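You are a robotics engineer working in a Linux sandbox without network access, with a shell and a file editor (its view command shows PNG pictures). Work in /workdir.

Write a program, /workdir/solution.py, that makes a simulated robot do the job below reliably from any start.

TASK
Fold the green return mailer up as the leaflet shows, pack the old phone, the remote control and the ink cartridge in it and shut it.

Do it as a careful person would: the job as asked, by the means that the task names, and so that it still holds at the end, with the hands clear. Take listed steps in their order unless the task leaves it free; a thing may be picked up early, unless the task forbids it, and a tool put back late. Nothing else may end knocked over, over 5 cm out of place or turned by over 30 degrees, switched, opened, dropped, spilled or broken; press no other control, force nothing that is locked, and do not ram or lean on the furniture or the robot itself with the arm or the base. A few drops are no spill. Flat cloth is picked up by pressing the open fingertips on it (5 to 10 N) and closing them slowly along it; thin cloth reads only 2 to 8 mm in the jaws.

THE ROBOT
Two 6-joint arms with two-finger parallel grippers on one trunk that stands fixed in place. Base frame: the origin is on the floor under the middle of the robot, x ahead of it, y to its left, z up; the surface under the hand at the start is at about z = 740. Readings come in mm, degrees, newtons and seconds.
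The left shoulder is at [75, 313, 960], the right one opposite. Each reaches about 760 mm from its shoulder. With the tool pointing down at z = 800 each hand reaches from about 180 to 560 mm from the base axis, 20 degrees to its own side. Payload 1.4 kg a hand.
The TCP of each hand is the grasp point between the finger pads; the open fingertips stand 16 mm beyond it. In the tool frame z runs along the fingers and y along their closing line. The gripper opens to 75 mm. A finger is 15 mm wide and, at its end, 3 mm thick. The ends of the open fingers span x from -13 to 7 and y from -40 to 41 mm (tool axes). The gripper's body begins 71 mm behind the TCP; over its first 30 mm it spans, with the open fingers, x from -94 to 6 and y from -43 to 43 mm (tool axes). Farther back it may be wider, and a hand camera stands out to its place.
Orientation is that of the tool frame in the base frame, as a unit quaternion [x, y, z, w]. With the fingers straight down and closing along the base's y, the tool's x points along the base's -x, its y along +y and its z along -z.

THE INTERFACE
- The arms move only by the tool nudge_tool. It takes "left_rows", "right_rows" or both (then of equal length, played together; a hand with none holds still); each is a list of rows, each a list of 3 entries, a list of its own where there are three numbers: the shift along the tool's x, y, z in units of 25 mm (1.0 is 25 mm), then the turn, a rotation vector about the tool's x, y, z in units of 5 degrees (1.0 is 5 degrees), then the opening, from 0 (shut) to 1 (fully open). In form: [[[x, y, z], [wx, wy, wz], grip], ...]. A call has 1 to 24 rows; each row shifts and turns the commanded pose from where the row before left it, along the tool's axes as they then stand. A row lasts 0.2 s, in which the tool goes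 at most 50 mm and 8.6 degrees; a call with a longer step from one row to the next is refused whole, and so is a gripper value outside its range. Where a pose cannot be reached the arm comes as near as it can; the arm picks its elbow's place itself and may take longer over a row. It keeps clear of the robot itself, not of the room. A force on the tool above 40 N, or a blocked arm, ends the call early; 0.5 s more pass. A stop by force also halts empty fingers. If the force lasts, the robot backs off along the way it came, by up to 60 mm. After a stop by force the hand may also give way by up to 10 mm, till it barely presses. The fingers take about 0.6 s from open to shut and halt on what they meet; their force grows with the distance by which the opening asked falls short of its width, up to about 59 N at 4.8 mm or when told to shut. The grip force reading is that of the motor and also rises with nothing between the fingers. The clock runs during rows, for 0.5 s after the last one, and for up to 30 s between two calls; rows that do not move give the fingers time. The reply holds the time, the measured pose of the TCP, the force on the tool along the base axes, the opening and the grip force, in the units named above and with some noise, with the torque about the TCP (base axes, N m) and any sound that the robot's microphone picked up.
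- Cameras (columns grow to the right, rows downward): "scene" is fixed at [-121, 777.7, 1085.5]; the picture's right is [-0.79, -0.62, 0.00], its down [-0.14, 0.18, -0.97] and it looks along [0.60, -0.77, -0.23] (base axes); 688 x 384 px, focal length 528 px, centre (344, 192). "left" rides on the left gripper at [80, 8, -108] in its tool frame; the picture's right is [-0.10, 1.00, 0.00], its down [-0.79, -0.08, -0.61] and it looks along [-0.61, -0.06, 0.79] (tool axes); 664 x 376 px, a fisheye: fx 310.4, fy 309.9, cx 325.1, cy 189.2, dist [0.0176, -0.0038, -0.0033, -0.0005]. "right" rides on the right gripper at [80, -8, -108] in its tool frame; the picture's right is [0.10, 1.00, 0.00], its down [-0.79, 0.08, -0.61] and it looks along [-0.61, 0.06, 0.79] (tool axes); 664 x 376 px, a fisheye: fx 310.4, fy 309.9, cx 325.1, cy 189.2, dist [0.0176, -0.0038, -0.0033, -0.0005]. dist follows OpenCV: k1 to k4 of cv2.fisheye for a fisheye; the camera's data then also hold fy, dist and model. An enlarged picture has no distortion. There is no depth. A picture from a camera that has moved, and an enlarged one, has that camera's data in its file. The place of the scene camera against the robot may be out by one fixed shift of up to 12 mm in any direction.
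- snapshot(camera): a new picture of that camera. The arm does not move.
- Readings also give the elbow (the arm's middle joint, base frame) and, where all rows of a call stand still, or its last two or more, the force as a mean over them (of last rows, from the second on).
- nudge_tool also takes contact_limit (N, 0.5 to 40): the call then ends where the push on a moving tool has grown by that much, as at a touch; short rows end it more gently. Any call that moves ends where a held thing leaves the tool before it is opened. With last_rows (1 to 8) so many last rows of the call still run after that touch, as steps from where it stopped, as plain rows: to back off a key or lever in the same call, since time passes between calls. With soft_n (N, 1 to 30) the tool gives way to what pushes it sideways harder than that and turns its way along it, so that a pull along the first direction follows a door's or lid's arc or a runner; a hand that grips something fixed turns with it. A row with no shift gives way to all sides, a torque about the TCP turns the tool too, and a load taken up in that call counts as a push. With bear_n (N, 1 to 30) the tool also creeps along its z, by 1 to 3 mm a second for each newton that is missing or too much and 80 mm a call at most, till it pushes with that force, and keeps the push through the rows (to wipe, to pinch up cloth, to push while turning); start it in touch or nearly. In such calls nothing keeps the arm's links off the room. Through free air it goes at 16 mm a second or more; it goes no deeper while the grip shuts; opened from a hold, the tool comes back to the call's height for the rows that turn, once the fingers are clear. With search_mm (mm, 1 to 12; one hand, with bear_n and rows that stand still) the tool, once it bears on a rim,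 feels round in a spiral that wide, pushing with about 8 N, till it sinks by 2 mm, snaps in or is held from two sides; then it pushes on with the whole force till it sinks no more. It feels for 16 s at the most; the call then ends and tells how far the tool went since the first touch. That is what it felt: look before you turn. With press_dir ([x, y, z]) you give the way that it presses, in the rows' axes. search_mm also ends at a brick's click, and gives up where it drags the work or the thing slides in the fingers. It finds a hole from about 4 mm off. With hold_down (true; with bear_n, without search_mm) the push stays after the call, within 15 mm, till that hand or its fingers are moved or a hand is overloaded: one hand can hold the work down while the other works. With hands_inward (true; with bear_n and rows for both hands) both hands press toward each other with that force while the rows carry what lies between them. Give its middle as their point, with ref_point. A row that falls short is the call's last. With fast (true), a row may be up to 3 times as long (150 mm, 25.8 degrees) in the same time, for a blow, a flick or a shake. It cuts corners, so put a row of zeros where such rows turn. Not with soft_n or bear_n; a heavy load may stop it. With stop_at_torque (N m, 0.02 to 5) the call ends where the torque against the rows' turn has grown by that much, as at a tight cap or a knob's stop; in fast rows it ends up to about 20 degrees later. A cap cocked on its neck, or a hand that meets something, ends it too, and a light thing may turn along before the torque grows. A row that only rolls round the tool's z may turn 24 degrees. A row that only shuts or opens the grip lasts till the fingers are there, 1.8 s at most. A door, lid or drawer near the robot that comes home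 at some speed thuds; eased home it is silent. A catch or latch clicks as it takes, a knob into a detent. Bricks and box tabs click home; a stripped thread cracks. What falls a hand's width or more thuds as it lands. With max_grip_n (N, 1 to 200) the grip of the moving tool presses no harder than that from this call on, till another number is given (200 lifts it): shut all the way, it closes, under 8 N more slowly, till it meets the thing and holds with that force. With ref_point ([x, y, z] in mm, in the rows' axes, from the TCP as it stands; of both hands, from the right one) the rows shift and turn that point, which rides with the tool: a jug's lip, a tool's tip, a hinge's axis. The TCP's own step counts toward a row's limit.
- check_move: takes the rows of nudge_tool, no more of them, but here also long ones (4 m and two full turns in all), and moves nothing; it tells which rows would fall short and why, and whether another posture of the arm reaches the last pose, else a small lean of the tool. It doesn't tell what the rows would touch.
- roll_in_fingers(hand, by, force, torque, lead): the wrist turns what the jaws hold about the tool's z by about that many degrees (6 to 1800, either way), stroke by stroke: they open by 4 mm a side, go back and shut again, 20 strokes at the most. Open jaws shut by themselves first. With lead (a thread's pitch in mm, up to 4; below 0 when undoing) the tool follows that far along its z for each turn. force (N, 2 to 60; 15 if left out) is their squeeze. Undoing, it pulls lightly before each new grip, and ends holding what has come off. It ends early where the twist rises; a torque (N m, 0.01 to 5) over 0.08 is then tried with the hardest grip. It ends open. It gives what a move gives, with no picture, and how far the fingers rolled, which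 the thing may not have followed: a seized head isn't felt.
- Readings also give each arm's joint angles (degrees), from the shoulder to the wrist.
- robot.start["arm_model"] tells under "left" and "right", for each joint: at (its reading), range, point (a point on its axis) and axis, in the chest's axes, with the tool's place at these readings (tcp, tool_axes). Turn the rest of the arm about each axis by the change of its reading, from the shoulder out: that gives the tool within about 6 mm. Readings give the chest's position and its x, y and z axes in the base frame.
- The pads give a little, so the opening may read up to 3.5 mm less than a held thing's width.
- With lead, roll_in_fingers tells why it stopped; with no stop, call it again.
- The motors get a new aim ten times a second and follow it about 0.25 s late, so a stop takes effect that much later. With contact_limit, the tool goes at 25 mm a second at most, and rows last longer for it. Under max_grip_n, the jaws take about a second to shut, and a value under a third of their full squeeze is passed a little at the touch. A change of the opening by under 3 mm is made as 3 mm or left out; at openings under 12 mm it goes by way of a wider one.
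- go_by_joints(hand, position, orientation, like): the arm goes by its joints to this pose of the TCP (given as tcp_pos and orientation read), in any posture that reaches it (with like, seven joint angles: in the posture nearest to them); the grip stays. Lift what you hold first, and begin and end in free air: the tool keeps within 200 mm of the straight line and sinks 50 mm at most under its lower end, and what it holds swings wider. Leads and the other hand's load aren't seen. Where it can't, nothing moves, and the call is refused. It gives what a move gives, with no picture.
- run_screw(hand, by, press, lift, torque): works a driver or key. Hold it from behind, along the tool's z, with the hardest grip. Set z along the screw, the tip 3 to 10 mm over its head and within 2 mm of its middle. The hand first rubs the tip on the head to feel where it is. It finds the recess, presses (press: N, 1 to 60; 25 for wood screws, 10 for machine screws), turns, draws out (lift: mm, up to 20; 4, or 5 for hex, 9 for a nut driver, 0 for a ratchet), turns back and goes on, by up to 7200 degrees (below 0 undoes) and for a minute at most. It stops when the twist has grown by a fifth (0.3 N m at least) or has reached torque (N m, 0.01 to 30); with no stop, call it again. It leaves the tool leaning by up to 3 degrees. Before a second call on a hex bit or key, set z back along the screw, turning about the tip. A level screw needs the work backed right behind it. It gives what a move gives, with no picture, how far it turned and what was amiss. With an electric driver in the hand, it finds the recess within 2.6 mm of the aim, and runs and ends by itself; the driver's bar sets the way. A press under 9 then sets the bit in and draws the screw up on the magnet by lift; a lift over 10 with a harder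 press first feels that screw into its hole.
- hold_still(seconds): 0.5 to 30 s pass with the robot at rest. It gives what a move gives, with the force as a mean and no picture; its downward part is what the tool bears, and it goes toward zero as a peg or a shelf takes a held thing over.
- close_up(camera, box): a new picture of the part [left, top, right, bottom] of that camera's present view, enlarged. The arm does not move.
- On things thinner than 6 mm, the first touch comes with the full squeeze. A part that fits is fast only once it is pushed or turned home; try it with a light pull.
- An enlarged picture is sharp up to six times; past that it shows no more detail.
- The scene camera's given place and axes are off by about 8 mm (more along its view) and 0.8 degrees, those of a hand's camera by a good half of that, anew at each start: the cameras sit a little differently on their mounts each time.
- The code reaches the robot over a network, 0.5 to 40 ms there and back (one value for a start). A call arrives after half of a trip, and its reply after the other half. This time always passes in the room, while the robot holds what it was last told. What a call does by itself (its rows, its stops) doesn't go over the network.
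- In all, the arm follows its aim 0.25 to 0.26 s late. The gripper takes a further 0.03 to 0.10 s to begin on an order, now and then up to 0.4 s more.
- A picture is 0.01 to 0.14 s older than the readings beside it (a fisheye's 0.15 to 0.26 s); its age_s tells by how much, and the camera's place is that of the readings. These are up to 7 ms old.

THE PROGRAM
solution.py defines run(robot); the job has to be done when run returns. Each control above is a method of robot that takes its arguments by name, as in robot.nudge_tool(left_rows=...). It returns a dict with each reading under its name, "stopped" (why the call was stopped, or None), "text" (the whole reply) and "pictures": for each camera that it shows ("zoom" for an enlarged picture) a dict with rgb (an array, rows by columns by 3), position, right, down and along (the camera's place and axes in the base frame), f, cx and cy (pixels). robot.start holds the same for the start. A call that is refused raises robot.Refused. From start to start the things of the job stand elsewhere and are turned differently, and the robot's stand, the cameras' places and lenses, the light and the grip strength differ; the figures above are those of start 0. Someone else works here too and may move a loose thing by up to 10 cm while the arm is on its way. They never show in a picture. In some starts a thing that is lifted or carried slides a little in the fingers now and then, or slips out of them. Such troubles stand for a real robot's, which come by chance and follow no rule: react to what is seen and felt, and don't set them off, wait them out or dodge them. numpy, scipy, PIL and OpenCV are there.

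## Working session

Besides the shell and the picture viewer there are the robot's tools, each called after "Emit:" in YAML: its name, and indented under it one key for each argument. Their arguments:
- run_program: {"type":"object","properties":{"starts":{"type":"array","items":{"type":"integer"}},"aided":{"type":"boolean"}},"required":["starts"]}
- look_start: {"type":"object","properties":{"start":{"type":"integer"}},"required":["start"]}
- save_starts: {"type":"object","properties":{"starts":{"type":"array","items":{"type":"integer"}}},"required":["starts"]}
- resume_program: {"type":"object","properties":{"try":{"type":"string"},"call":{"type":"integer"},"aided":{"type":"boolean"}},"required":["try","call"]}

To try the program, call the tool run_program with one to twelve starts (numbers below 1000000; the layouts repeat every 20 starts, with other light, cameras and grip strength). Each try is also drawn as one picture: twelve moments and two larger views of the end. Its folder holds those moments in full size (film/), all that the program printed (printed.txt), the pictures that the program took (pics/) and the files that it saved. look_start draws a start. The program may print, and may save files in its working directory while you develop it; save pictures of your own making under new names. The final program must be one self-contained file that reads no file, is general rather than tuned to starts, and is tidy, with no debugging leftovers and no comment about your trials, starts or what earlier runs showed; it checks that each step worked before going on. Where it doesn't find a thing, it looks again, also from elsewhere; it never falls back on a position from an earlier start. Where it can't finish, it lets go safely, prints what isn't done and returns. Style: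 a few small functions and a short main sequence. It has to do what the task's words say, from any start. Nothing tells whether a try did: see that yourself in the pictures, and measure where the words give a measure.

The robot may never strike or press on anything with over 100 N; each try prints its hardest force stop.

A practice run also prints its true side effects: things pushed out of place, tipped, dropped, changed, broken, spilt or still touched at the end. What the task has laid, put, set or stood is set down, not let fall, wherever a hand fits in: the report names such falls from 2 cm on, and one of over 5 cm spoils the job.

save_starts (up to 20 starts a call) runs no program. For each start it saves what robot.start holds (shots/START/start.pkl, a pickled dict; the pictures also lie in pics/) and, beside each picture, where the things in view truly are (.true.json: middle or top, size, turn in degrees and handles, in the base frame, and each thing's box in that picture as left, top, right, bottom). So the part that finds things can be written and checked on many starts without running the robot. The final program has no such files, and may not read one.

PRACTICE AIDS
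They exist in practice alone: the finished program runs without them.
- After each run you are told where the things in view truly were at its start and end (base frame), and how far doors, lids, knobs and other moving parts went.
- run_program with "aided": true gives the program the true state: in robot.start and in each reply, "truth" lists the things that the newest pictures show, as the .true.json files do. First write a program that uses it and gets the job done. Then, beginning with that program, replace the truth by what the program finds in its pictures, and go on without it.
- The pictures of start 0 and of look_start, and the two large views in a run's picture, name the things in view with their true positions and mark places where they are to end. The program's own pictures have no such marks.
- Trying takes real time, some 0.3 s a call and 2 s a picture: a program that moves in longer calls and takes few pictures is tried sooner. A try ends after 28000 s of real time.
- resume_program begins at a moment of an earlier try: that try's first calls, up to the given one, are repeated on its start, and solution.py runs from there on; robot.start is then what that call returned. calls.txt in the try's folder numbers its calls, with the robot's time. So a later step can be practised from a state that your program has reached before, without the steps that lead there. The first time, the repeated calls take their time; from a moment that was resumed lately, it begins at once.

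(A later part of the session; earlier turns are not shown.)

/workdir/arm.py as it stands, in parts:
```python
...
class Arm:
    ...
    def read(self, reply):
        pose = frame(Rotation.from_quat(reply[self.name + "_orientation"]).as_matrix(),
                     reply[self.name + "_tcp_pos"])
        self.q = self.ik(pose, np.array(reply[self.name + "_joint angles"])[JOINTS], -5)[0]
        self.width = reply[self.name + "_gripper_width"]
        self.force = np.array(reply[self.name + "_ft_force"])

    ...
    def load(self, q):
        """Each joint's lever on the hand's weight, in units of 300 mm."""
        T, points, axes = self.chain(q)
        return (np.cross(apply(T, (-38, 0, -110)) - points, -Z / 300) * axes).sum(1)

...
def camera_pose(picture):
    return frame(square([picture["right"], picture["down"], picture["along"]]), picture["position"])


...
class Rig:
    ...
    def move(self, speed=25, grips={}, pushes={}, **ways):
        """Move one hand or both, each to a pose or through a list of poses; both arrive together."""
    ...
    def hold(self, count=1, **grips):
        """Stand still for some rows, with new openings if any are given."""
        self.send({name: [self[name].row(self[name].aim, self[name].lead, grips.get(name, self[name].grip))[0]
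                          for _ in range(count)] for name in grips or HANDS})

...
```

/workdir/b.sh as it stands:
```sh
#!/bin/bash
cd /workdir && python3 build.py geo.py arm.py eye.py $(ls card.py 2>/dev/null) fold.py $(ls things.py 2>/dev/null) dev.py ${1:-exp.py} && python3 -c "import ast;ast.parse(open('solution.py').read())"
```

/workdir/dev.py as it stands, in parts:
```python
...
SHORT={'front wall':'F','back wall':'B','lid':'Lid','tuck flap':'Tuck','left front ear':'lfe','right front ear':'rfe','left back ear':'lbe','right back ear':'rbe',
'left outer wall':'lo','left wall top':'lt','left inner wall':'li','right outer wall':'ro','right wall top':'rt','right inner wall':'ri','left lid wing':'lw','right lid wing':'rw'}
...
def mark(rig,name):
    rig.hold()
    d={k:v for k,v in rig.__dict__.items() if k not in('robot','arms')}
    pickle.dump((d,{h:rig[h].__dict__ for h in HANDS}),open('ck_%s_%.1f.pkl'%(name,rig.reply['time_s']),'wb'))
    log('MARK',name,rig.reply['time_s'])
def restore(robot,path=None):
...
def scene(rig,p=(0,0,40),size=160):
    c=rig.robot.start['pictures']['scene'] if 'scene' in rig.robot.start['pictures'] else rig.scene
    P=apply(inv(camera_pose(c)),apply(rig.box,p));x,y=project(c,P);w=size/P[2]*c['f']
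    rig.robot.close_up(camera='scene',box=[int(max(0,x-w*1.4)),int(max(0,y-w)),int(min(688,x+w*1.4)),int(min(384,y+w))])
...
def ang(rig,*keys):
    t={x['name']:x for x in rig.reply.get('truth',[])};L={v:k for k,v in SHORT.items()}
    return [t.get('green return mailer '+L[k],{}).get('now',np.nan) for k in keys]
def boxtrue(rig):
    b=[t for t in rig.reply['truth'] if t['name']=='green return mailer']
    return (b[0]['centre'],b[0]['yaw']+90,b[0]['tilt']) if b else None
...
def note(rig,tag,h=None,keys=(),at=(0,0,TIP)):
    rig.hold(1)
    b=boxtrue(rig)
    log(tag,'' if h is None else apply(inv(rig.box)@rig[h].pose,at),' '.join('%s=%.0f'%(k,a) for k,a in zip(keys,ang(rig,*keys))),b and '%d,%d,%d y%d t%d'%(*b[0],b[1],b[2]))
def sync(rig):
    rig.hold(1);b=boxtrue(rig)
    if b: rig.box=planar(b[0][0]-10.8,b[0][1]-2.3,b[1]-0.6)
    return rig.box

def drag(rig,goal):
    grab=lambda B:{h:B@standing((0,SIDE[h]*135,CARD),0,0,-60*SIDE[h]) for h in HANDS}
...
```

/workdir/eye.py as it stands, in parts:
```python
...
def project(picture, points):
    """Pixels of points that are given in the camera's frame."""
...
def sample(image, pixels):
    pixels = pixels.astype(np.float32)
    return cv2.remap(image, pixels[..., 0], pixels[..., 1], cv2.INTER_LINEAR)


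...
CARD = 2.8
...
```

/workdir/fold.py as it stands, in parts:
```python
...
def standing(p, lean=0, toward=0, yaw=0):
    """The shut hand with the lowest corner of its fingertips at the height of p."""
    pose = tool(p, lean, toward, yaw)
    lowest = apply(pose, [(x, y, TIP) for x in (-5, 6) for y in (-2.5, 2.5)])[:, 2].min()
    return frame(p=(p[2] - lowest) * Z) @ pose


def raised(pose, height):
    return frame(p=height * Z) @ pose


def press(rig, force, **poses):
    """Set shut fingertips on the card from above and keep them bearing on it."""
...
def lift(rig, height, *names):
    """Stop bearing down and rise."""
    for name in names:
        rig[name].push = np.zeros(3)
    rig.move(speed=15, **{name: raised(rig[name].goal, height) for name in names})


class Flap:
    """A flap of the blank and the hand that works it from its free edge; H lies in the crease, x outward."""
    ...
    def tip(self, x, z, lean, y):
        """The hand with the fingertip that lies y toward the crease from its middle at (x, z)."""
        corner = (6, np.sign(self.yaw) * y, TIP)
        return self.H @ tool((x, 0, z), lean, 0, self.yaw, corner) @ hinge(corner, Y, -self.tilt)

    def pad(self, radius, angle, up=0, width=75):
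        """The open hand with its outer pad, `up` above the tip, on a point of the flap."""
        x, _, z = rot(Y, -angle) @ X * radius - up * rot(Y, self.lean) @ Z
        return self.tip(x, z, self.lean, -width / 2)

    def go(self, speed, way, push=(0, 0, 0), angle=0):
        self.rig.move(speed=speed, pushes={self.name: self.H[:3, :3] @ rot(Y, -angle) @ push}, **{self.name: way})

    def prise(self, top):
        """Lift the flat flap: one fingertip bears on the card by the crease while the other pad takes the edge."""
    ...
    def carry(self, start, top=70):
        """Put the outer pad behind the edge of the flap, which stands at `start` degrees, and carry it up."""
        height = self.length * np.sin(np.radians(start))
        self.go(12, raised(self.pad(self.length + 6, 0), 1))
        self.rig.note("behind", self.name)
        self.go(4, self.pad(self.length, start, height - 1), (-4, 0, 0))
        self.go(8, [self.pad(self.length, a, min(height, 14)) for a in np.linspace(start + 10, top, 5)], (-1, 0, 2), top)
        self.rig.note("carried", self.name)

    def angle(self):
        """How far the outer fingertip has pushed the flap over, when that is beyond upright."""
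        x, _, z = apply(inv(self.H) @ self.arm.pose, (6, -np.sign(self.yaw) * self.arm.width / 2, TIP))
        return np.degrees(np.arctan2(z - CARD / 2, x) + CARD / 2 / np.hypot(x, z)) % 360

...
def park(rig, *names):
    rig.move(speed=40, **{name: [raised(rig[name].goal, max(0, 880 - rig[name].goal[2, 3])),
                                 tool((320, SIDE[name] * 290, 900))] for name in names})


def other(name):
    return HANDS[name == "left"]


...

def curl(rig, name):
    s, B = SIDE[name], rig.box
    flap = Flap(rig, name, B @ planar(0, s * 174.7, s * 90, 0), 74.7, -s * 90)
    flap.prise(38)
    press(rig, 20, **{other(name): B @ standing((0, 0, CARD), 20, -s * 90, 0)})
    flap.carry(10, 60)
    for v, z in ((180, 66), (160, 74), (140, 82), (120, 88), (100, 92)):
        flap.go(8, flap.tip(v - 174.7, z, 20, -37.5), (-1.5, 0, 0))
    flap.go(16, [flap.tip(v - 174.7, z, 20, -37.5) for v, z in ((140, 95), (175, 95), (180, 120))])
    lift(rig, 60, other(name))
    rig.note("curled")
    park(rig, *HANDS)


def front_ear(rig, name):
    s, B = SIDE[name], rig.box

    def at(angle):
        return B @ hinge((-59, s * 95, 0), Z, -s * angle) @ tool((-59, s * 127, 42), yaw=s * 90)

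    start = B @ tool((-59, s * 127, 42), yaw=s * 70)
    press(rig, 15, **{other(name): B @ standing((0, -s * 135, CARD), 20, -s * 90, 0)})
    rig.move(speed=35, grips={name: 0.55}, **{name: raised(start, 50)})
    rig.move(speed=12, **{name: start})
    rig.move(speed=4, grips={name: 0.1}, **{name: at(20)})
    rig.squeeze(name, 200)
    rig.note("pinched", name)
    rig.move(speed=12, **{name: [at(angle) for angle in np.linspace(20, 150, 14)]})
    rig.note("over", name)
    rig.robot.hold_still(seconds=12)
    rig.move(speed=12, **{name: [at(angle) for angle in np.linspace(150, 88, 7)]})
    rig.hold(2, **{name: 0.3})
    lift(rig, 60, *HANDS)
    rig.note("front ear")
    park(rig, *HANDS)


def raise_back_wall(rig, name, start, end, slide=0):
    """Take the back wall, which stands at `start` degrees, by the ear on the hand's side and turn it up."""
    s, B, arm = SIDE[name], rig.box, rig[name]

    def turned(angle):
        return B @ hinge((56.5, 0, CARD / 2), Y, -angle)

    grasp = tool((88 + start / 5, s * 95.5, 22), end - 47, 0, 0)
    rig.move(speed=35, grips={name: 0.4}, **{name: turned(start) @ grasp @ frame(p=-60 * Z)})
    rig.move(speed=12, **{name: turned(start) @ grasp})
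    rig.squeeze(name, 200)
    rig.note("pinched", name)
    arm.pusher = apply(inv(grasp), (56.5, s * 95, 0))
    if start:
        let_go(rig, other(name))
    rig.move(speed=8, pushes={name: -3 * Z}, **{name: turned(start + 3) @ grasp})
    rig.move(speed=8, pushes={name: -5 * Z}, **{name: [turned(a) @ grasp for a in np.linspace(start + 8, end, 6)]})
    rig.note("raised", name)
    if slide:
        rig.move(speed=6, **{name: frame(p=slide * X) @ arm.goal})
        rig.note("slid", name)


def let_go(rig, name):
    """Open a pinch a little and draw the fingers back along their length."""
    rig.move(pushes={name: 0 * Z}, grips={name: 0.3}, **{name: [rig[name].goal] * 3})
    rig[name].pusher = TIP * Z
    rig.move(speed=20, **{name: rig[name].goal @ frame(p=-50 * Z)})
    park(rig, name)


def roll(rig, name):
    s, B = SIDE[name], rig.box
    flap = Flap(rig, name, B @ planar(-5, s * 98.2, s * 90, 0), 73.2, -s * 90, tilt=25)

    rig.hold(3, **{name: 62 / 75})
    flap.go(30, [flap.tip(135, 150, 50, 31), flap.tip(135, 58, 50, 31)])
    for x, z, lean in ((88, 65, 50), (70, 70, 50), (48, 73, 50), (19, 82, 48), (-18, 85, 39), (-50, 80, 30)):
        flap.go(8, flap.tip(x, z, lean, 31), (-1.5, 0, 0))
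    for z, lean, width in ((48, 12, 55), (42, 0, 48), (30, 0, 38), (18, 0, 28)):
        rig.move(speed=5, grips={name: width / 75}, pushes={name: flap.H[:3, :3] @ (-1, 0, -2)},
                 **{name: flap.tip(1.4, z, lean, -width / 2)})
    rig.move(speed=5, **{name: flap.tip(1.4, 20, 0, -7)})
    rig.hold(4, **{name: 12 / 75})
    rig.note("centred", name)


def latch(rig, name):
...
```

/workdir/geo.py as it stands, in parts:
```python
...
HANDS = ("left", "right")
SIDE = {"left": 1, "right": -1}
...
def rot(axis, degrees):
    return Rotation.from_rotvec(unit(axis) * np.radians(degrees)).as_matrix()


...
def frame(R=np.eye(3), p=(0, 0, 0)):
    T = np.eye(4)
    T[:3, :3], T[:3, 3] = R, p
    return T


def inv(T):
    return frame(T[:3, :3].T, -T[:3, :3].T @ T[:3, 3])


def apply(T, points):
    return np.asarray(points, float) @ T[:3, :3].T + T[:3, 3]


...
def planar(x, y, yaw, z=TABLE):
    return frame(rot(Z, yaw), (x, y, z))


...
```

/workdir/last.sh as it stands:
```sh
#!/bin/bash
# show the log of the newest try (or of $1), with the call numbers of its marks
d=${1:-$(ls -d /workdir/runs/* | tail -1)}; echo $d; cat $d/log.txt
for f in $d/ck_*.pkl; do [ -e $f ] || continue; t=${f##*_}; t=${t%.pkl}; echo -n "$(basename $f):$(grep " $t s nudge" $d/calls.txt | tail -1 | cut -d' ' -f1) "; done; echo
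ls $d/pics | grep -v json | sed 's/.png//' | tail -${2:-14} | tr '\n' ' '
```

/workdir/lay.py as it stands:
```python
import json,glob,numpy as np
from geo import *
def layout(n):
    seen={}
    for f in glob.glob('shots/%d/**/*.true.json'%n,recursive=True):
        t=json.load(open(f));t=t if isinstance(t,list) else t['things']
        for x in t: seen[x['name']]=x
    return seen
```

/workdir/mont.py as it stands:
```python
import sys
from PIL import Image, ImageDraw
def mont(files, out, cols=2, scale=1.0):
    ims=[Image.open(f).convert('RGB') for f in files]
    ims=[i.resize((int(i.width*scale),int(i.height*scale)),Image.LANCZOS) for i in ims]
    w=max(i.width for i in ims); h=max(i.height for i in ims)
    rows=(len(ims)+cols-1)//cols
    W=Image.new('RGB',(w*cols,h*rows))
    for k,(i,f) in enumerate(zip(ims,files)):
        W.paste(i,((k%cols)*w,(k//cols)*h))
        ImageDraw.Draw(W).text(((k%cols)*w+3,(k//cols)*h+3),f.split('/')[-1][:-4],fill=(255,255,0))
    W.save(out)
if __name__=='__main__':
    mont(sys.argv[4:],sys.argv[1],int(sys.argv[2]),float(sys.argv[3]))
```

Emit:
resume_program:
  try: "042_start5"
  call: 299
  aided: true

```text
start 5: the program ran to its end; ended at 558 s after 68 calls; force stops 0; side effects: return box right back ear is still touched; picture: runs/048_start5/film.png
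truly, at the start (base frame, mm): green return mailer middle [303.0, 58.0, 741.0], turned -92.0 degrees; old phone middle [527.0, -242.0, 748.0], turned -64.0 degrees; green return mailer inside top [307.0, 57.0, 743.0], turned -92.0 degrees; remote control middle [517.0, 308.0, 748.0], turned -3.0 degrees; ink cartridge middle [599.0, 212.0, 748.0], turned -90.0 degrees; green return mailer right wall top middle [297.0, -117.0, 741.0], turned to 0.0 degrees (shut 90.0, open 0.0); green return mailer right outer wall middle [298.0, -77.0, 741.0], turned to -0.0 degrees (shut 90.0, open 0.0); green return mailer right inner wall middle [295.0, -156.0, 741.0], turned to 0.0 degrees (shut 90.0, open 0.0); green return mailer right back ear middle [390.0, -66.0, 741.0], turned to 0.0 degrees (shut 90.0, open 0.0); green return mailer right front ear middle [207.0, -59.0, 741.0], turned to -0.0 degrees (shut 90.0, open 0.0); green return mailer right lid wing middle [483.0, -63.0, 741.0], turned to 0.0 degrees (shut 90.0, open 0.0); green return mailer back wall middle [397.0, 54.0, 741.0], turned to -0.0 degrees (shut 90.0, open 0.0); green return mailer front wall middle [211.0, 61.0, 741.0], turned to -0.0 degrees (shut 90.0, open 0.0); green return mailer lid middle [488.0, 51.0, 741.0], turned to -0.0 degrees (shut 90.0, open 0.0); green return mailer left inner wall middle [311.0, 271.0, 741.0], turned to 0.0 degrees (shut 90.0, open 0.0); green return mailer left back ear middle [399.0, 174.0, 741.0], turned to 0.0 degrees (shut 90.0, open 0.0)
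truly, at the end (base frame, mm): green return mailer middle [361.0, 17.0, 741.0], turned -82.0 degrees; old phone middle [527.0, -242.0, 748.0], turned -64.0 degrees; green return mailer inside top [365.0, 18.0, 743.0], turned -82.0 degrees; remote control middle [517.0, 308.0, 748.0], turned -3.0 degrees; ink cartridge middle [599.0, 212.0, 748.0], turned -90.0 degrees; green return mailer right back ear middle [407.0, -69.0, 777.0], turned to 97.1 degrees (shut 90.0, open 0.0); green return mailer right front ear middle [339.0, -83.0, 780.0], turned to 88.9 degrees (shut 90.0, open 0.0); green return mailer right outer wall middle [381.0, -117.0, 742.0], turned to 0.1 degrees (shut 90.0, open 0.0); green return mailer left inner wall middle [334.0, 205.0, 798.0], turned to 45.5 degrees (shut 90.0, open 0.0); green return mailer right lid wing middle [438.0, -87.0, 869.0], turned to 0.3 degrees (shut 90.0, open 0.0); green return mailer back wall middle [418.0, 25.0, 778.0], turned to 88.0 degrees (shut 90.0, open 0.0); green return mailer right wall top middle [386.0, -156.0, 742.0], turned to 5.0 degrees (shut 90.0, open 0.0); green return mailer left wall top middle [336.0, 187.0, 765.0], turned to 1.0 degrees (shut 90.0, open 0.0); green return mailer right inner wall middle [391.0, -187.0, 765.0], turned to 34.2 degrees (shut 90.0, open 0.0); green return mailer lid middle [422.0, 26.0, 869.0], turned to -0.0 degrees (shut 90.0, open 0.0); green return mailer front wall middle [300.0, 8.0, 777.0], turned to 82.2 degrees (shut 90.0, open 0.0)
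truly, parts that move: green return mailer right wall top turns from 90 (shut) to 0 (open) degrees: 0 at the start, -0.4 to 19.4 on the way, 5 at the end; green return mailer right outer wall turns from 90 (shut) to 0 (open) degrees: -0 at the start, -0.1 to 0.4 on the way, 0.1 at the end; green return mailer right inner wall turns from 90 (shut) to 0 (open) degrees: 0 at the start, 0 to 64.8 on the way, 34.2 at the end; green return mailer right back ear turns from 90 (shut) to 0 (open) degrees: 0 at the start, 0 to 144.9 on the way, 97.1 at the end; green return mailer right front ear turns from 90 (shut) to 0 (open) degrees: -0 at the start, -1 to 150.2 on the way, 88.9 at the end; green return mailer right lid wing turns from 90 (shut) to 0 (open) degrees: 0 at the start, 0 to 0.4 on the way, 0.3 at the end; green return mailer back wall turns from 90 (shut) to 0 (open) degrees: -0 at the start, -0 to 88.1 on the way, 88 at the end; green return mailer front wall turns from 90 (shut) to 0 (open) degrees: -0 at the start, -0 to 90.5 on the way, 82.2 at the end
```

```bash
cd /workdir && ./last.sh
```

```text
/workdir/runs/048_start5
restored /workdir/runs/042_start5/ck_curl_459.3.pkl 0.3999999999999204
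prised down[81,-2.4 7,0.1] shut[80,-2.3 7,-0.0] 6[66,3.7 10,0.6] R[   9 -204   18] off[ 3  1 -1] w56 [345,14,742 y0 t0]
behind R[   2 -219    7] off[-4 -0 -1] w75 [345,19,741 y0 t0]
carried R[   5 -186   59] off[ -1 -12   1] w75 rt=19 ri=27
curled rt=5 ri=35 [344,20,741 y0 t0]
MARK curled 521.6
pinched L[86 96 26] off[-2  0  4] w2 [344,22,741 y0 t0]
raised L[55 98 40] off[-7  2  2] w2 B=45 [341,22,741 y0 t0]
pinched R[ 69 -96  44] off[-0 -0 -1] w2 rbe=90
raised R[ 30 -95  40] off[-5  0 -2] w2 B=88 [340,21,741 y-1 t0]
slid R[ 68 -92  40] off[-3  3 -3] w2 rbe=97 [361,17,741 y8 t0]
MARK held 552.7
FAILED ["left hand out of reach, approached as far as the arm can: row 12 (row 12: the arm would meet the robot's body; short by 24.0 mm and 0.0 degrees)"] [('roll', 'flap.go(30, [flap.tip(135, 150, 50, 31), flap.tip('), ('go', 'self.rig.move(speed=speed, pushes={self.name: self')]
ck_curled_521.6.pkl:342 ck_held_552.7.pkl:364 ls: cannot access '/workdir/runs/048_start5/pics': No such file or directory
```

```bash
cd /workdir && python3 - <<E
s=open('fold.py').read()
a=s.index('def curl(');b=s.index('def front_ear(')
s=s[:a]+'''def curl(rig, name):
    s, B = SIDE[name], rig.box
    flap = Flap(rig, name, B @ planar(0, s * 174.7, s * 90, 0), 74.7, -s * 90)
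    flap.prise(38)
    press(rig, 20, **{other(name): B @ standing((0, 0, CARD), 20, -s * 90, 0)})
    flap.carry(10, 65)
    flap.go(16, [flap.pad(flap.length, 45, 13), flap.pad(flap.length + 12, 25, 13)])
    rig.note("back", name)
    flap.carry(22, 70)

    def on_inner_wall(outer, inner):
        x, _, z = rot(Y, -outer) @ X * 76.5 + rot(Y, -outer - inner) @ X * 50
        return flap.tip(x - 76.5, z, 15, -37.5)

    way = [on_inner_wall(*angles) for angles in ((5, 75), (15, 80), (30, 85), (42, 90), (55, 95))]
    for pose in way:
        flap.go(8, pose, (-3, 0, 1))
        rig.note("on", name)
    flap.go(16, [way[3], way[2], frame(p=B[:3, 1] * s * 30) @ way[2]])
    lift(rig, 60, *HANDS)
    rig.note("curled")
    park(rig, *HANDS)


'''+s[b:]
s=s.replace("[self.pad(self.length, a, min(height, 14)) for a in np.linspace(start + 10, top, 5)], (-1, 0, 2), top)","[self.pad(self.length, a, height - 1) for a in np.linspace(start + 10, top, 5)], (-1.5, 0, 3), top)")
a=s.index('    if start:\n        let_go');b=s.index('    rig.move(speed=8, pushes={name: -3 * Z}')
s=s[:a]+'''    if start:
        rig.move(speed=6, **{hand: frame(p=slide * X) @ rig[hand].goal for hand in HANDS})
        rig.note("slid", *HANDS)
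        B = frame(p=slide * X) @ B
        let_go(rig, other(name))
'''+s[b:]
s=s.replace('''    if slide:
        rig.move(speed=6, **{name: frame(p=slide * X) @ arm.goal})
        rig.note("slid", name)
''','')
s=s.replace('''    flap.go(30, [flap.tip(135, 150, 50, 31), flap.tip(135, 58, 50, 31)])
    for x, z, lean in ((88, 65, 50), (70, 70, 50), (48, 73, 50), (19, 82, 48), (-18, 85, 39), (-50, 80, 30)):
''','''    flap.tilt = 5
    flap.go(30, [flap.tip(135, 150, 50, 31), flap.tip(135, 58, 50, 31)])
    for x, z, lean in ((88, 65, 50), (70, 70, 50), (48, 73, 50), (19, 82, 48), (-18, 85, 39), (-50, 80, 30)):
        flap.tilt = min(25, flap.tilt + 5)
''')
open('fold.py','w').write(s)
E
./b.sh
```

```text
(no output)
```

Emit:
resume_program:
  try: "042_start5"
  call: 299
  aided: true

```text
start 5: the program ran to its end; ended at 569 s after 80 calls; force stops 0; side effects: return box right back ear is still touched; picture: runs/049_start5/film.png
truly, at the start (base frame, mm): green return mailer middle [303.0, 58.0, 741.0], turned -92.0 degrees; old phone middle [527.0, -242.0, 748.0], turned -64.0 degrees; green return mailer inside top [307.0, 57.0, 743.0], turned -92.0 degrees; remote control middle [517.0, 308.0, 748.0], turned -3.0 degrees; ink cartridge middle [599.0, 212.0, 748.0], turned -90.0 degrees; green return mailer right wall top middle [297.0, -117.0, 741.0], turned to 0.0 degrees (shut 90.0, open 0.0); green return mailer right outer wall middle [298.0, -77.0, 741.0], turned to -0.0 degrees (shut 90.0, open 0.0); green return mailer right inner wall middle [295.0, -156.0, 741.0], turned to 0.0 degrees (shut 90.0, open 0.0); green return mailer right back ear middle [390.0, -66.0, 741.0], turned to 0.0 degrees (shut 90.0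, open 0.0); green return mailer right front ear middle [207.0, -59.0, 741.0], turned to -0.0 degrees (shut 90.0, open 0.0); green return mailer right lid wing middle [483.0, -63.0, 741.0], turned to 0.0 degrees (shut 90.0, open 0.0); green return mailer back wall middle [397.0, 54.0, 741.0], turned to -0.0 degrees (shut 90.0, open 0.0); green return mailer front wall middle [211.0, 61.0, 741.0], turned to -0.0 degrees (shut 90.0, open 0.0); green return mailer lid middle [488.0, 51.0, 741.0], turned to -0.0 degrees (shut 90.0, open 0.0); green return mailer left inner wall middle [311.0, 271.0, 741.0], turned to 0.0 degrees (shut 90.0, open 0.0); green return mailer left back ear middle [399.0, 174.0, 741.0], turned to 0.0 degrees (shut 90.0, open 0.0)
truly, at the end (base frame, mm): green return mailer middle [365.0, 21.0, 741.0], turned -93.0 degrees; old phone middle [527.0, -242.0, 748.0], turned -64.0 degrees; green return mailer inside top [369.0, 21.0, 743.0], turned -93.0 degrees; remote control middle [517.0, 308.0, 748.0], turned -3.0 degrees; ink cartridge middle [599.0, 212.0, 748.0], turned -90.0 degrees; green return mailer right back ear middle [393.0, -76.0, 778.0], turned to 89.2 degrees (shut 90.0, open 0.0); green return mailer right outer wall middle [358.0, -107.0, 762.0], turned to 34.7 degrees (shut 90.0, open 0.0); green return mailer right front ear middle [324.0, -73.0, 780.0], turned to 88.8 degrees (shut 90.0, open 0.0); green return mailer right wall top middle [357.0, -140.0, 785.0], turned to 1.2 degrees (shut 90.0, open 0.0); green return mailer right inner wall middle [356.0, -155.0, 821.0], turned to 33.4 degrees (shut 90.0, open 0.0); green return mailer right lid wing middle [423.0, -96.0, 869.0], turned to 0.3 degrees (shut 90.0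, open 0.0); green return mailer back wall middle [424.0, 18.0, 778.0], turned to 86.6 degrees (shut 90.0, open 0.0); green return mailer left inner wall middle [375.0, 211.0, 798.0], turned to 45.5 degrees (shut 90.0, open 0.0); green return mailer front wall middle [304.0, 24.0, 777.0], turned to 82.2 degrees (shut 90.0, open 0.0); green return mailer lid middle [429.0, 18.0, 869.0], turned to -0.1 degrees (shut 90.0, open 0.0); green return mailer left wall top middle [374.0, 192.0, 765.0], turned to 1.0 degrees (shut 90.0, open 0.0)
truly, parts that move: green return mailer right wall top turns from 90 (shut) to 0 (open) degrees: 0 at the start, -0.4 to 12.7 on the way, 1.2 at the end; green return mailer right outer wall turns from 90 (shut) to 0 (open) degrees: -0 at the start, -0.1 to 79.2 on the way, 34.7 at the end; green return mailer right inner wall turns from 90 (shut) to 0 (open) degrees: 0 at the start, 0 to 60.8 on the way, 33.4 at the end; green return mailer right back ear turns from 90 (shut) to 0 (open) degrees: 0 at the start, 0 to 90.8 on the way, 89.2 at the end; green return mailer right front ear turns from 90 (shut) to 0 (open) degrees: -0 at the start, -0 to 89 on the way, 88.8 at the end; green return mailer right lid wing turns from 90 (shut) to 0 (open) degrees: 0 at the start, 0 to 0.4 on the way, 0.3 at the end; green return mailer back wall turns from 90 (shut) to 0 (open) degrees: -0 at the start, -0 to 86.6 on the way, 86.6 at the end; green return mailer front wall turns from 90 (shut) to 0 (open) degrees: -0 at the start, -0 to 82.7 on the way, 82.2 at the end
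```

```bash
cd /workdir && ./last.sh
```

```text
/workdir/runs/049_start5
restored /workdir/runs/042_start5/ck_curl_459.3.pkl 0.3999999999999204
prised down[80,-2.3 6,1.0] shut[76,-1.8 11,0.4] 6[76,5.2 10,0.8] R[   8 -208   22] off[2 1 1] w66 ri=37 [344,15,742 y0 t0]
behind R[   3 -219    7] off[-3 -1 -0] w75 ri=14 [345,18,741 y0 t0]
carried R[   7 -160   63] off[1 7 1] w75 ro=6 rt=12 ri=51
back R[   3 -211   29] off[-2  2 -1] w75 ro=0 rt=1 ri=24
behind R[   2 -216    7] off[-4  2 -1] w75
carried R[  10 -148   52] off[ 4 10  1] w75 ro=9 rt=12 ri=53 [345,19,741 y0 t0]
on R[  10 -143   67] off[4 4 1] w75 ro=18 ri=48
on R[  10 -128   81] off[4 4 2] w75 ro=29 ri=52
on R[  9 -99  96] off[3 7 3] w75 ro=47 ri=60
on R[  9 -74 105] off[ 3 11  7] w75 ro=64
on R[  9 -48 106] off[ 3 13  8] w75 ro=79
curled ro=37 rt=1 ri=34
MARK curled 534.1
pinched L[87 94 24] off[-1 -1  2] w2 [344,19,742 y0 t0]
raised L[50 98 39] off[-12   3   1] w2 B=44 [332,23,741 y-2 t0]
pinched R[ 68 -95  43] off[-1  0 -2] w2 rbe=90 ro=35 [333,23,741 y-2 t0]
slid L[98 98 38] off[-9  2  0] w2 R[106 -94  44] off[ 2  0 -2] w2 lbe=90 [371,22,741 y-1 t0]
raised R[ 65 -95  39] off[-6 -1 -3] w2 B=86 lbe=89 [365,21,741 y-3 t0]
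MARK held 564.1
FAILED ['stops so far: 1', 'stopped in row 7 (left hand): the arm was blocked; the commanded pose is now the measured one'] [('roll', 'flap.go(30, [flap.tip(135, 150, 50, 31), flap.tip('), ('go', 'self.rig.move(speed=speed, pushes={self.name: self')]
ck_curled_534.1.pkl:354 ck_held_564.1.pkl:376 ls: cannot access '/workdir/runs/049_start5/pics': No such file or directory
```

```bash
cd /workdir && ls runs/049_start5/film | tr '\n' ' ' && tail -3 runs/049_start5/calls.txt | cut -c1-300; python3 mont.py v/a.png 2 0.6 $(ls runs/049_start5/film/* | tail -2); python3 - <<E
from lay import *
for n in (5,0,12):
    print(n,{k:[int(c) for c in v['centre']] for k,v in layout(n).items() if 'mailer' not in k})
E
```

```text
00_459s.png 01_459s.png 02_486s.png 03_486s.png 04_512s.png 05_512s.png 06_540s.png 07_540s.png 08_569s.png 09_569s.png 10_569s.png 11_569s.png 377 564.8 s nudge_tool
378 566.6 s nudge_tool
379 568.5 s nudge_tool
5 {'old phone': [527, -242, 748], 'remote control': [517, 308, 748], 'ink cartridge': [599, 212, 748]}
0 {'old phone': [619, -201, 748], 'remote control': [452, 342, 748], 'ink cartridge': [598, 289, 748], 'bottle cap': [578, 572, 734]}
12 {'old phone': [491, -282, 748], 'remote control': [571, 182, 748], 'ink cartridge': [495, 278, 748]}
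```

View /workdir/v/a.png

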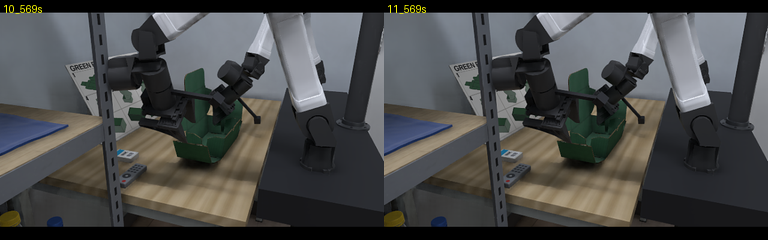

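```bash
cd /workdir && python3 - <<E
import pickle,numpy as np
np.set_printoptions(precision=2,suppress=True)
for n in range(20):
    S=pickle.load(open('shots/%d/start.pkl'%n,'rb'));c=S['pictures']['scene']
    print(n,np.round(c['position']),np.array(c['along']),round(c['f']),np.round(S['left_tcp_pos']),np.round(S['right_tcp_pos']))
E
ls shots/0 shots/0/pics; python3 mont.py v/a.png 4 0.42 $(for n in $(seq 0 19); do ls shots/$n/pics/*scene.png; done)
```

```text
0 [-121.  778. 1086.] [ 0.6  -0.77 -0.23] 528 [ 232.  497. 1005.] [ 285. -423.  979.]
1 [  60.  768. 1150.] [ 0.52 -0.77 -0.37] 528 [ 286.  170. 1015.] [265. -53. 951.]
2 [ 133.  709. 1204.] [ 0.35 -0.83 -0.43] 482 [ 296.  153. 1021.] [318. -99. 951.]
3 [ 246.   55. 1860.] [ 0.14  0.   -0.99] 437 [324. 529. 958.] [ 313. -108.  972.]
4 [ 275.  174. 1770.] [ 0.16 -0.32 -0.93] 446 [291. 412. 981.] [ 316. -238. 1004.]
5 [ 122.  907. 1155.] [ 0.33 -0.89 -0.32] 528 [234. 494. 996.] [ 315. -104.  952.]
6 [ 296.  -56. 1779.] [ 0.2   0.08 -0.98] 306 [ 296.  154. 1007.] [325. -75. 953.]
7 [ 146.  848. 1076.] [ 0.25 -0.94 -0.25] 528 [346. 262. 992.] [ 257.  -91. 1014.]
8 [-163. 1079. 1413.] [ 0.4  -0.83 -0.39] 528 [343. 501. 950.] [ 342. -200.  951.]
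9 [ 126.  809. 1248.] [ 0.38 -0.79 -0.48] 528 [ 301.  255. 1003.] [323. -83. 953.]
10 [  51.  797. 1042.] [ 0.5  -0.85 -0.18] 528 [296. 152. 980.] [258. -84. 990.]
11 [-104.  695. 1241.] [ 0.56 -0.74 -0.38] 528 [261. 461. 981.] [ 305. -130.  951.]
12 [ 189. -172. 1746.] [ 0.2   0.13 -0.97] 467 [332. 218. 977.] [ 305. -131.  988.]
13 [ 292.  972. 1057.] [ 0.19 -0.96 -0.2 ] 528 [327. 525. 952.] [ 317. -104.  951.]
14 [ 133. 1072. 1184.] [ 0.28 -0.92 -0.26] 528 [316. 104. 987.] [ 302. -146. 1014.]
15 [-561. 1874. 1334.] [ 0.5  -0.84 -0.2 ] 528 [266. 457. 981.] [ 314. -108.  989.]
16 [ -60.  760. 1065.] [ 0.52 -0.83 -0.2 ] 528 [374. 450. 944.] [ 300. -257.  949.]
17 [ -22.  725. 1086.] [ 0.48 -0.83 -0.29] 528 [322. 231. 972.] [324. -79. 952.]
18 [   3.  712. 1215.] [ 0.39 -0.81 -0.43] 528 [332. 214. 992.] [323. -85. 951.]
19 [  77.  847. 1183.] [ 0.47 -0.8  -0.38] 528 [ 297.  261. 1025.] [267. -60. 981.]
shots/0:
pics
start.pkl

shots/0/pics:
000_left.json
000_left.png
000_left.true.json
000_right.json
000_right.png
000_right.true.json
000_scene.json
000_scene.png
000_scene.true.json
```

View /workdir/v/a.png

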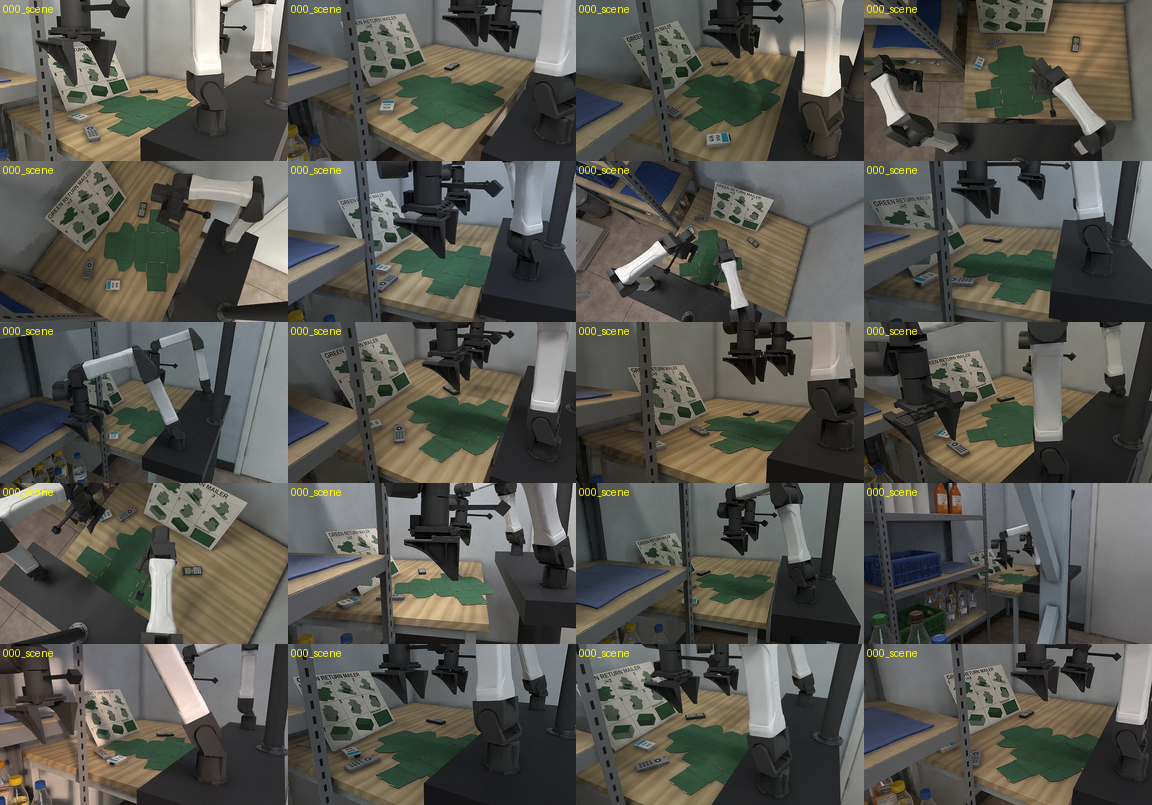

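```bash
cd /workdir && cat > rect2.py <<'E'
from eye import *
import pickle
def top(pic,pose=None,z=740,x0=100,x1=900,y0=-700,y1=700,mm=4):
    xs=np.arange(x1,x0,-mm);ys=np.arange(y1,y0,-mm)
    P=np.stack([*np.meshgrid(xs,ys,indexing='ij'),np.full((len(xs),len(ys)),z)],-1).astype(float)
    C=apply(inv(camera_pose(pic) if pose is None else pose),P)
    px=project(pic,C);px[C[...,2]<10]=-9
    return sample(np.ascontiguousarray(pic['rgb']),px)
def grid(im,x1=900,y1=700,mm=4):
    im=im.copy()
    for x in range(200,x1,100):
        for y in range(-600,y1,100):
            cv2.circle(im,(int((y1-y)/mm),int((x1-x)/mm)),2 if y==0 or x==400 else 1,(255,0,0) if y==0 or x==400 else (255,255,0),-1)
    return im
E
python3 - <<E
from rect2 import *
from PIL import Image
out=[]
for n in range(20):
    S=pickle.load(open('shots/%d/start.pkl'%n,'rb'))
    im=top(S['pictures']['scene'],y0=-100,x0=100,mm=3.5);im=np.clip(im*(110/np.median(im[im.sum(2)>0])),0,255).astype(np.uint8)
    im=grid(im,mm=3.5);cv2.putText(im,str(n),(5,15),0,0.5,(0,255,255),1);out.append(im)
Image.fromarray(np.vstack([np.hstack(out[i:i+5]) for i in range(0,20,5)])).save('v/a.png')
E
```

```text
(no output)
```

View /workdir/v/a.png

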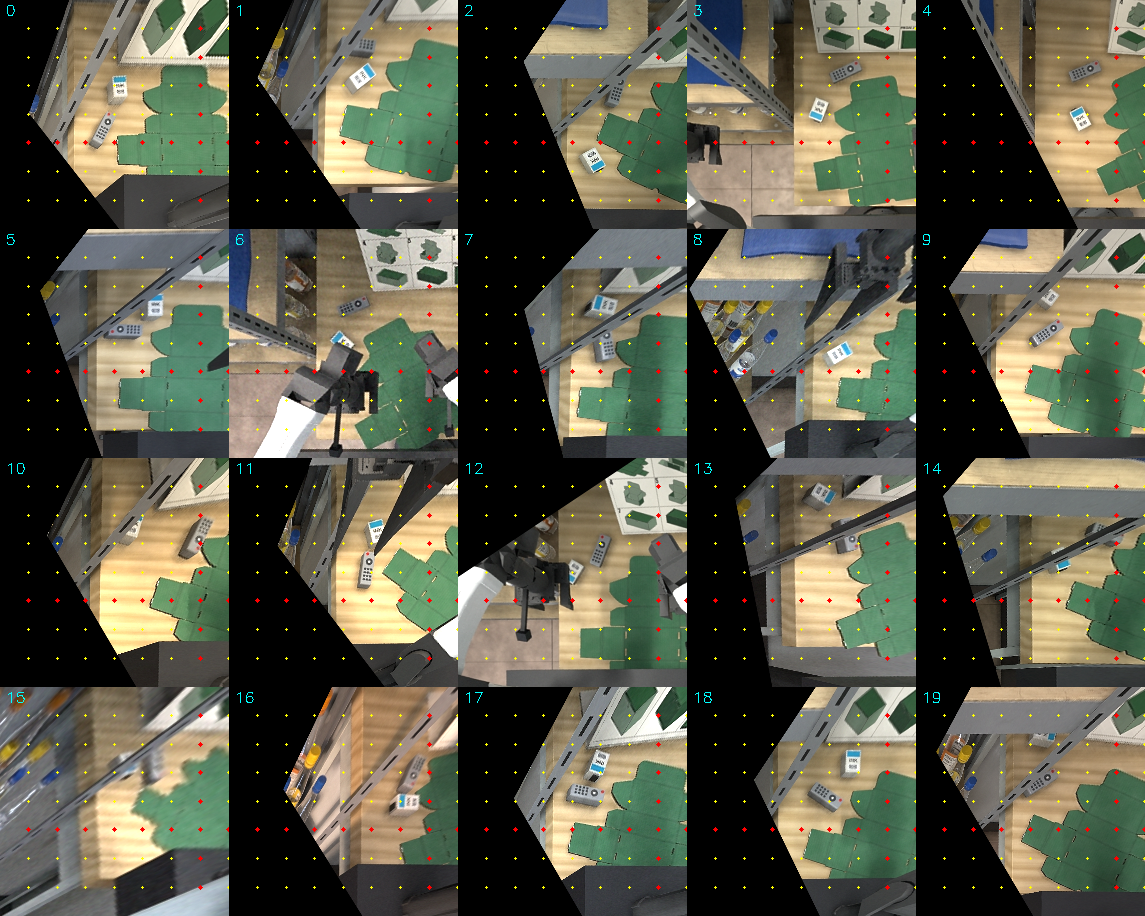

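```bash
cd /workdir
python3 - <<E
from PIL import Image
import pickle,numpy as np
im=Image.open('runs/049_start5/film/11_569s.png');print(im.size)
w,h=im.size;im.crop((int(w*.2),0,int(w*.8),int(h*.8))).resize((int(w*.9),int(h*1.2))).save('v/a.png')
S=pickle.load(open('shots/5/start.pkl','rb'));m=S['arm_model']['left']
for k in m: print(k,np.round(m[k],2).tolist())
E
```

```text
(640, 400)
at [-41.83, 4.23, 0.0, 96.51, 79.15, 90.02, -41.33]
range [[-148.0, 173.0], [-88.0, 118.0], [0.0, 0.0], [2.0, 175.0], [-88.0, 88.0], [2.0, 178.0], [-118.0, 118.0]]
point [[60.0, 300.0, -40.9], [74.9, 313.3, 0.0], [74.9, 313.3, 0.0], [89.4, 326.3, 263.3], [277.1, 494.3, 276.6], [306.6, 520.8, 202.6], [277.2, 494.5, 167.3]]
axis [[0.0, 0.0, -1.0], [-0.67, 0.75, 0.0], [0.0, 0.0, 0.0], [-0.67, 0.75, 0.0], [-0.67, 0.75, 0.0], [0.75, 0.67, 0.0], [-0.0, -0.0, 1.0]]Traceback (most recent call last):
  File "<stdin>", line 6, in <module>
    return _wrapfunc(a, 'round', decimals=decimals, out=out)
    return _wrapit(obj, method, *args, **kwds)
    result = getattr(arr, method)(*args, **kwds)
numpy._core._exceptions._UFuncOutputCastingError: Cannot cast ufunc 'multiply' output from dtype('float64') to dtype('bool') with casting rule 'same_kind'
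```

View /workdir/v/a.png

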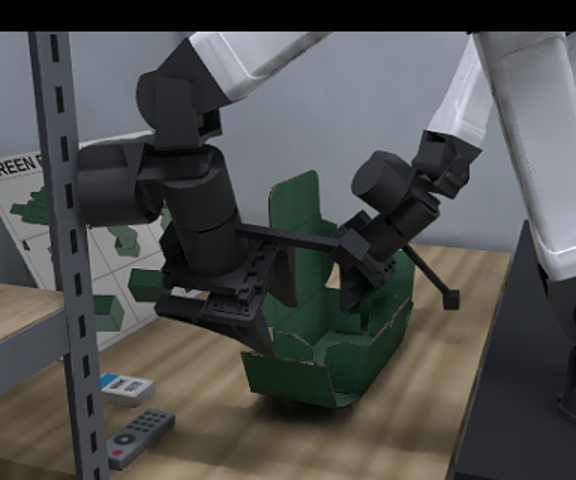

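```bash
cd /workdir && python3 - <<E
s=open('fold.py').read()
a=s.index('    flap.tilt = 5\n');b=s.index('    for z, lean, width in ((48')
s=s[:a]+'''    outer, inner = rig.angle[name[0] + "o"], rig.angle[name[0] + "t"] + rig.angle[name[0] + "i"]

    def on_inner_wall(outer, inner, lean, off=0):
        x, _, z = rot(Y, -outer) @ X * 76.5 + rot(Y, -outer - inner) @ X * 42
        return flap.tip(x + off, z, lean, 31)

    first = on_inner_wall(outer, inner, 48, 25)
    flap.go(30, [raised(first, 70), first])
    for angles in ((outer, inner, 48), (outer + 8, 58, 48), (58, 66, 46), (72, 70, 42), (85, 74, 37)):
        flap.go(8, on_inner_wall(*angles), (-1.5, 0, 0))
        rig.note("on", name)
    flap.go(8, flap.tip(-50, 80, 30, 31), (-1.5, 0, 0))
'''+s[b:]
s=s.replace("((5, 75), (15, 80), (30, 85), (42, 90), (55, 95))]","((5, 75), (15, 80), (30, 85), (45, 95))]").replace('''        flap.go(8, pose, (-3, 0, 1))
        rig.note("on", name)
    flap.go(16, [way[3], way[2],''','''        flap.go(8, pose, (-2, 0, 0))
    flap.go(16, [way[2],''')
open('fold.py','w').write(s)
s=open('dev.py').read()
s=s.replace('''    return rig.box

def drag''','''    rig.__dict__.setdefault('angle',{}).update({k:a for k,a in zip(SHORT.values(),ang(rig,*SHORT.values())) if a==a})
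    return rig.box

def drag''')
s=s.replace("    rig.hold(1);b=boxtrue(rig)\n    if b: rig.box","    rig.hold(1);b=boxtrue(rig);rig.angle={**rig.__dict__.get('old',{}),**rig.__dict__.get('angle',{})}\n    if b: rig.box")
open('dev.py','w').write(s)
E
cat > exp.py <<E
def trial(robot):
    rig=restore(robot)
    sync(rig);roll(rig,'left');sync(rig);latch(rig,'left');mark(rig,'latched');scene(rig,(0,0,70))
    let_go(rig,'right');rig.note('free');mark(rig,'free');scene(rig,(0,0,70))
E
./b.sh
```

```text
(no output)
```

Emit:
resume_program:
  try: "049_start5"
  call: 376
  aided: true

```text
start 5: the program ran to its end; ended at 610 s after 40 calls; force stops 0; side effects: return box right back ear is still touched; return box left side is still touched; return box left inner is still touched; return box left roll is still touched; picture: runs/050_start5/film.png
truly, at the start (base frame, mm): green return mailer middle [303.0, 58.0, 741.0], turned -92.0 degrees; old phone middle [527.0, -242.0, 748.0], turned -64.0 degrees; green return mailer inside top [307.0, 57.0, 743.0], turned -92.0 degrees; remote control middle [517.0, 308.0, 748.0], turned -3.0 degrees; ink cartridge middle [599.0, 212.0, 748.0], turned -90.0 degrees; green return mailer right wall top middle [297.0, -117.0, 741.0], turned to 0.0 degrees (shut 90.0, open 0.0); green return mailer right outer wall middle [298.0, -77.0, 741.0], turned to -0.0 degrees (shut 90.0, open 0.0); green return mailer right inner wall middle [295.0, -156.0, 741.0], turned to 0.0 degrees (shut 90.0, open 0.0); green return mailer right back ear middle [390.0, -66.0, 741.0], turned to 0.0 degrees (shut 90.0, open 0.0); green return mailer right front ear middle [207.0, -59.0, 741.0], turned to -0.0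 degrees (shut 90.0, open 0.0); green return mailer right lid wing middle [483.0, -63.0, 741.0], turned to 0.0 degrees (shut 90.0, open 0.0); green return mailer back wall middle [397.0, 54.0, 741.0], turned to -0.0 degrees (shut 90.0, open 0.0); green return mailer front wall middle [211.0, 61.0, 741.0], turned to -0.0 degrees (shut 90.0, open 0.0); green return mailer lid middle [488.0, 51.0, 741.0], turned to -0.0 degrees (shut 90.0, open 0.0); green return mailer left inner wall middle [311.0, 271.0, 741.0], turned to 0.0 degrees (shut 90.0, open 0.0); green return mailer left back ear middle [399.0, 174.0, 741.0], turned to 0.0 degrees (shut 90.0, open 0.0)
truly, at the end (base frame, mm): green return mailer middle [371.0, 22.0, 742.0], turned -96.0 degrees; old phone middle [527.0, -242.0, 748.0], turned -64.0 degrees; green return mailer inside top [375.0, 22.0, 743.0], turned -96.0 degrees; remote control middle [517.0, 308.0, 748.0], turned -3.0 degrees; ink cartridge middle [599.0, 212.0, 748.0], turned -90.0 degrees; green return mailer left outer wall middle [382.0, 120.0, 778.0], turned to 89.8 degrees (shut 90.0, open 0.0); green return mailer left inner wall middle [381.0, 112.0, 781.0], turned to 108.2 degrees (shut 90.0, open 0.0); green return mailer right back ear middle [394.0, -77.0, 778.0], turned to 86.7 degrees (shut 90.0, open 0.0); green return mailer left back ear middle [415.0, 113.0, 778.0], turned to 89.5 degrees (shut 90.0, open 0.0); green return mailer left front ear middle [346.0, 120.0, 780.0], turned to 89.6 degrees (shut 90.0, open 0.0); green return mailer right outer wall middle [358.0, -106.0, 763.0], turned to 34.7 degrees (shut 90.0, open 0.0); green return mailer left wall top middle [382.0, 117.0, 816.0], turned to 69.7 degrees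 (shut 90.0, open 0.0); green return mailer right front ear middle [325.0, -69.0, 780.0], turned to 88.8 degrees (shut 90.0, open 0.0); green return mailer right wall top middle [354.0, -138.0, 785.0], turned to 1.2 degrees (shut 90.0, open 0.0); green return mailer right inner wall middle [352.0, -154.0, 821.0], turned to 33.3 degrees (shut 90.0, open 0.0); green return mailer right lid wing middle [422.0, -98.0, 869.0], turned to 0.3 degrees (shut 90.0, open 0.0)
truly, parts that move: green return mailer right wall top turns from 90 (shut) to 0 (open) degrees: 0 at the start, -0.4 to 12.7 on the way, 1.2 at the end; green return mailer right outer wall turns from 90 (shut) to 0 (open) degrees: -0 at the start, -0.1 to 79.2 on the way, 34.7 at the end; green return mailer right inner wall turns from 90 (shut) to 0 (open) degrees: 0 at the start, 0 to 60.8 on the way, 33.3 at the end; green return mailer right back ear turns from 90 (shut) to 0 (open) degrees: 0 at the start, 0 to 90.8 on the way, 86.7 at the end; green return mailer right front ear turns from 90 (shut) to 0 (open) degrees: -0 at the start, -0 to 89 on the way, 88.8 at the end; green return mailer right lid wing turns from 90 (shut) to 0 (open) degrees: 0 at the start, 0 to 0.4 on the way, 0.3 at the end; green return mailer back wall turns from 90 (shut) to 0 (open) degrees: -0 at the start, -0 to 86.6 on the way, 86.6 at the end; green return mailer front wall turns from 90 (shut) to 0 (open) degrees: -0 at the start, -0 to 82.7 on the way, 82.2 at the end
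```

```bash
cd /workdir && ./last.sh
```

```text
/workdir/runs/050_start5
restored /workdir/runs/049_start5/ck_held_564.1.pkl 0.5000000000000355
on L[ -6 207  44] off[-6 -4  2] w62 lo=21 li=51
on L[ -5 190  59] off[-6 -3  4] w62 lo=32 lt=3 li=55
on L[ -3 136  84] off[-3 -2  4] w62 lo=53 lt=6 li=71
on L[ -2 110  86] off[-2 -4  6] w62 lo=67
on L[-2 87 81] off[-2 -5  6] w62 lo=80 li=74
centred L[ 5 92 25] off[ 4 -0  2] w12 lo=90 lt=54 li=122 [365,18,742 y-3 t0]
tilted L[22 98 16] off[-11   3  -3] w12 rbe=87 lt=56 [371,22,742 y-6 t0]
palm 6 [-1.4  0.6  4.1] L[23 99 15] off[ 0 -0  0] w12 lt=69 li=109
palm 12 [-7.6  2.9 25.8] L[21 99 12] off[-11   4   1] w12
palm 16 [-4.8  0.9 27. ] L[18 99  8] off[-14   5  -3] w12
palm 20 [-3.9  1.  30. ] L[ 15 100   5] off[-17   5  -6] w12
palm 24 [-3.3  1.8 33.3] L[ 12 101   3] off[-20   6  -7] w12
FAILED ["left hand out of reach, approached as far as the arm can: row 1 (row 1: the arm would meet the robot's body; short by 4.0 mm and 1.0 degrees)"] [('latch', 'rig.move(speed=3, pushes={name: -force * Z}, **{na'), ('move', 'self.play(paths, grips, pushes)')]
ls: cannot access '/workdir/runs/050_start5/pics': No such file or directory
```

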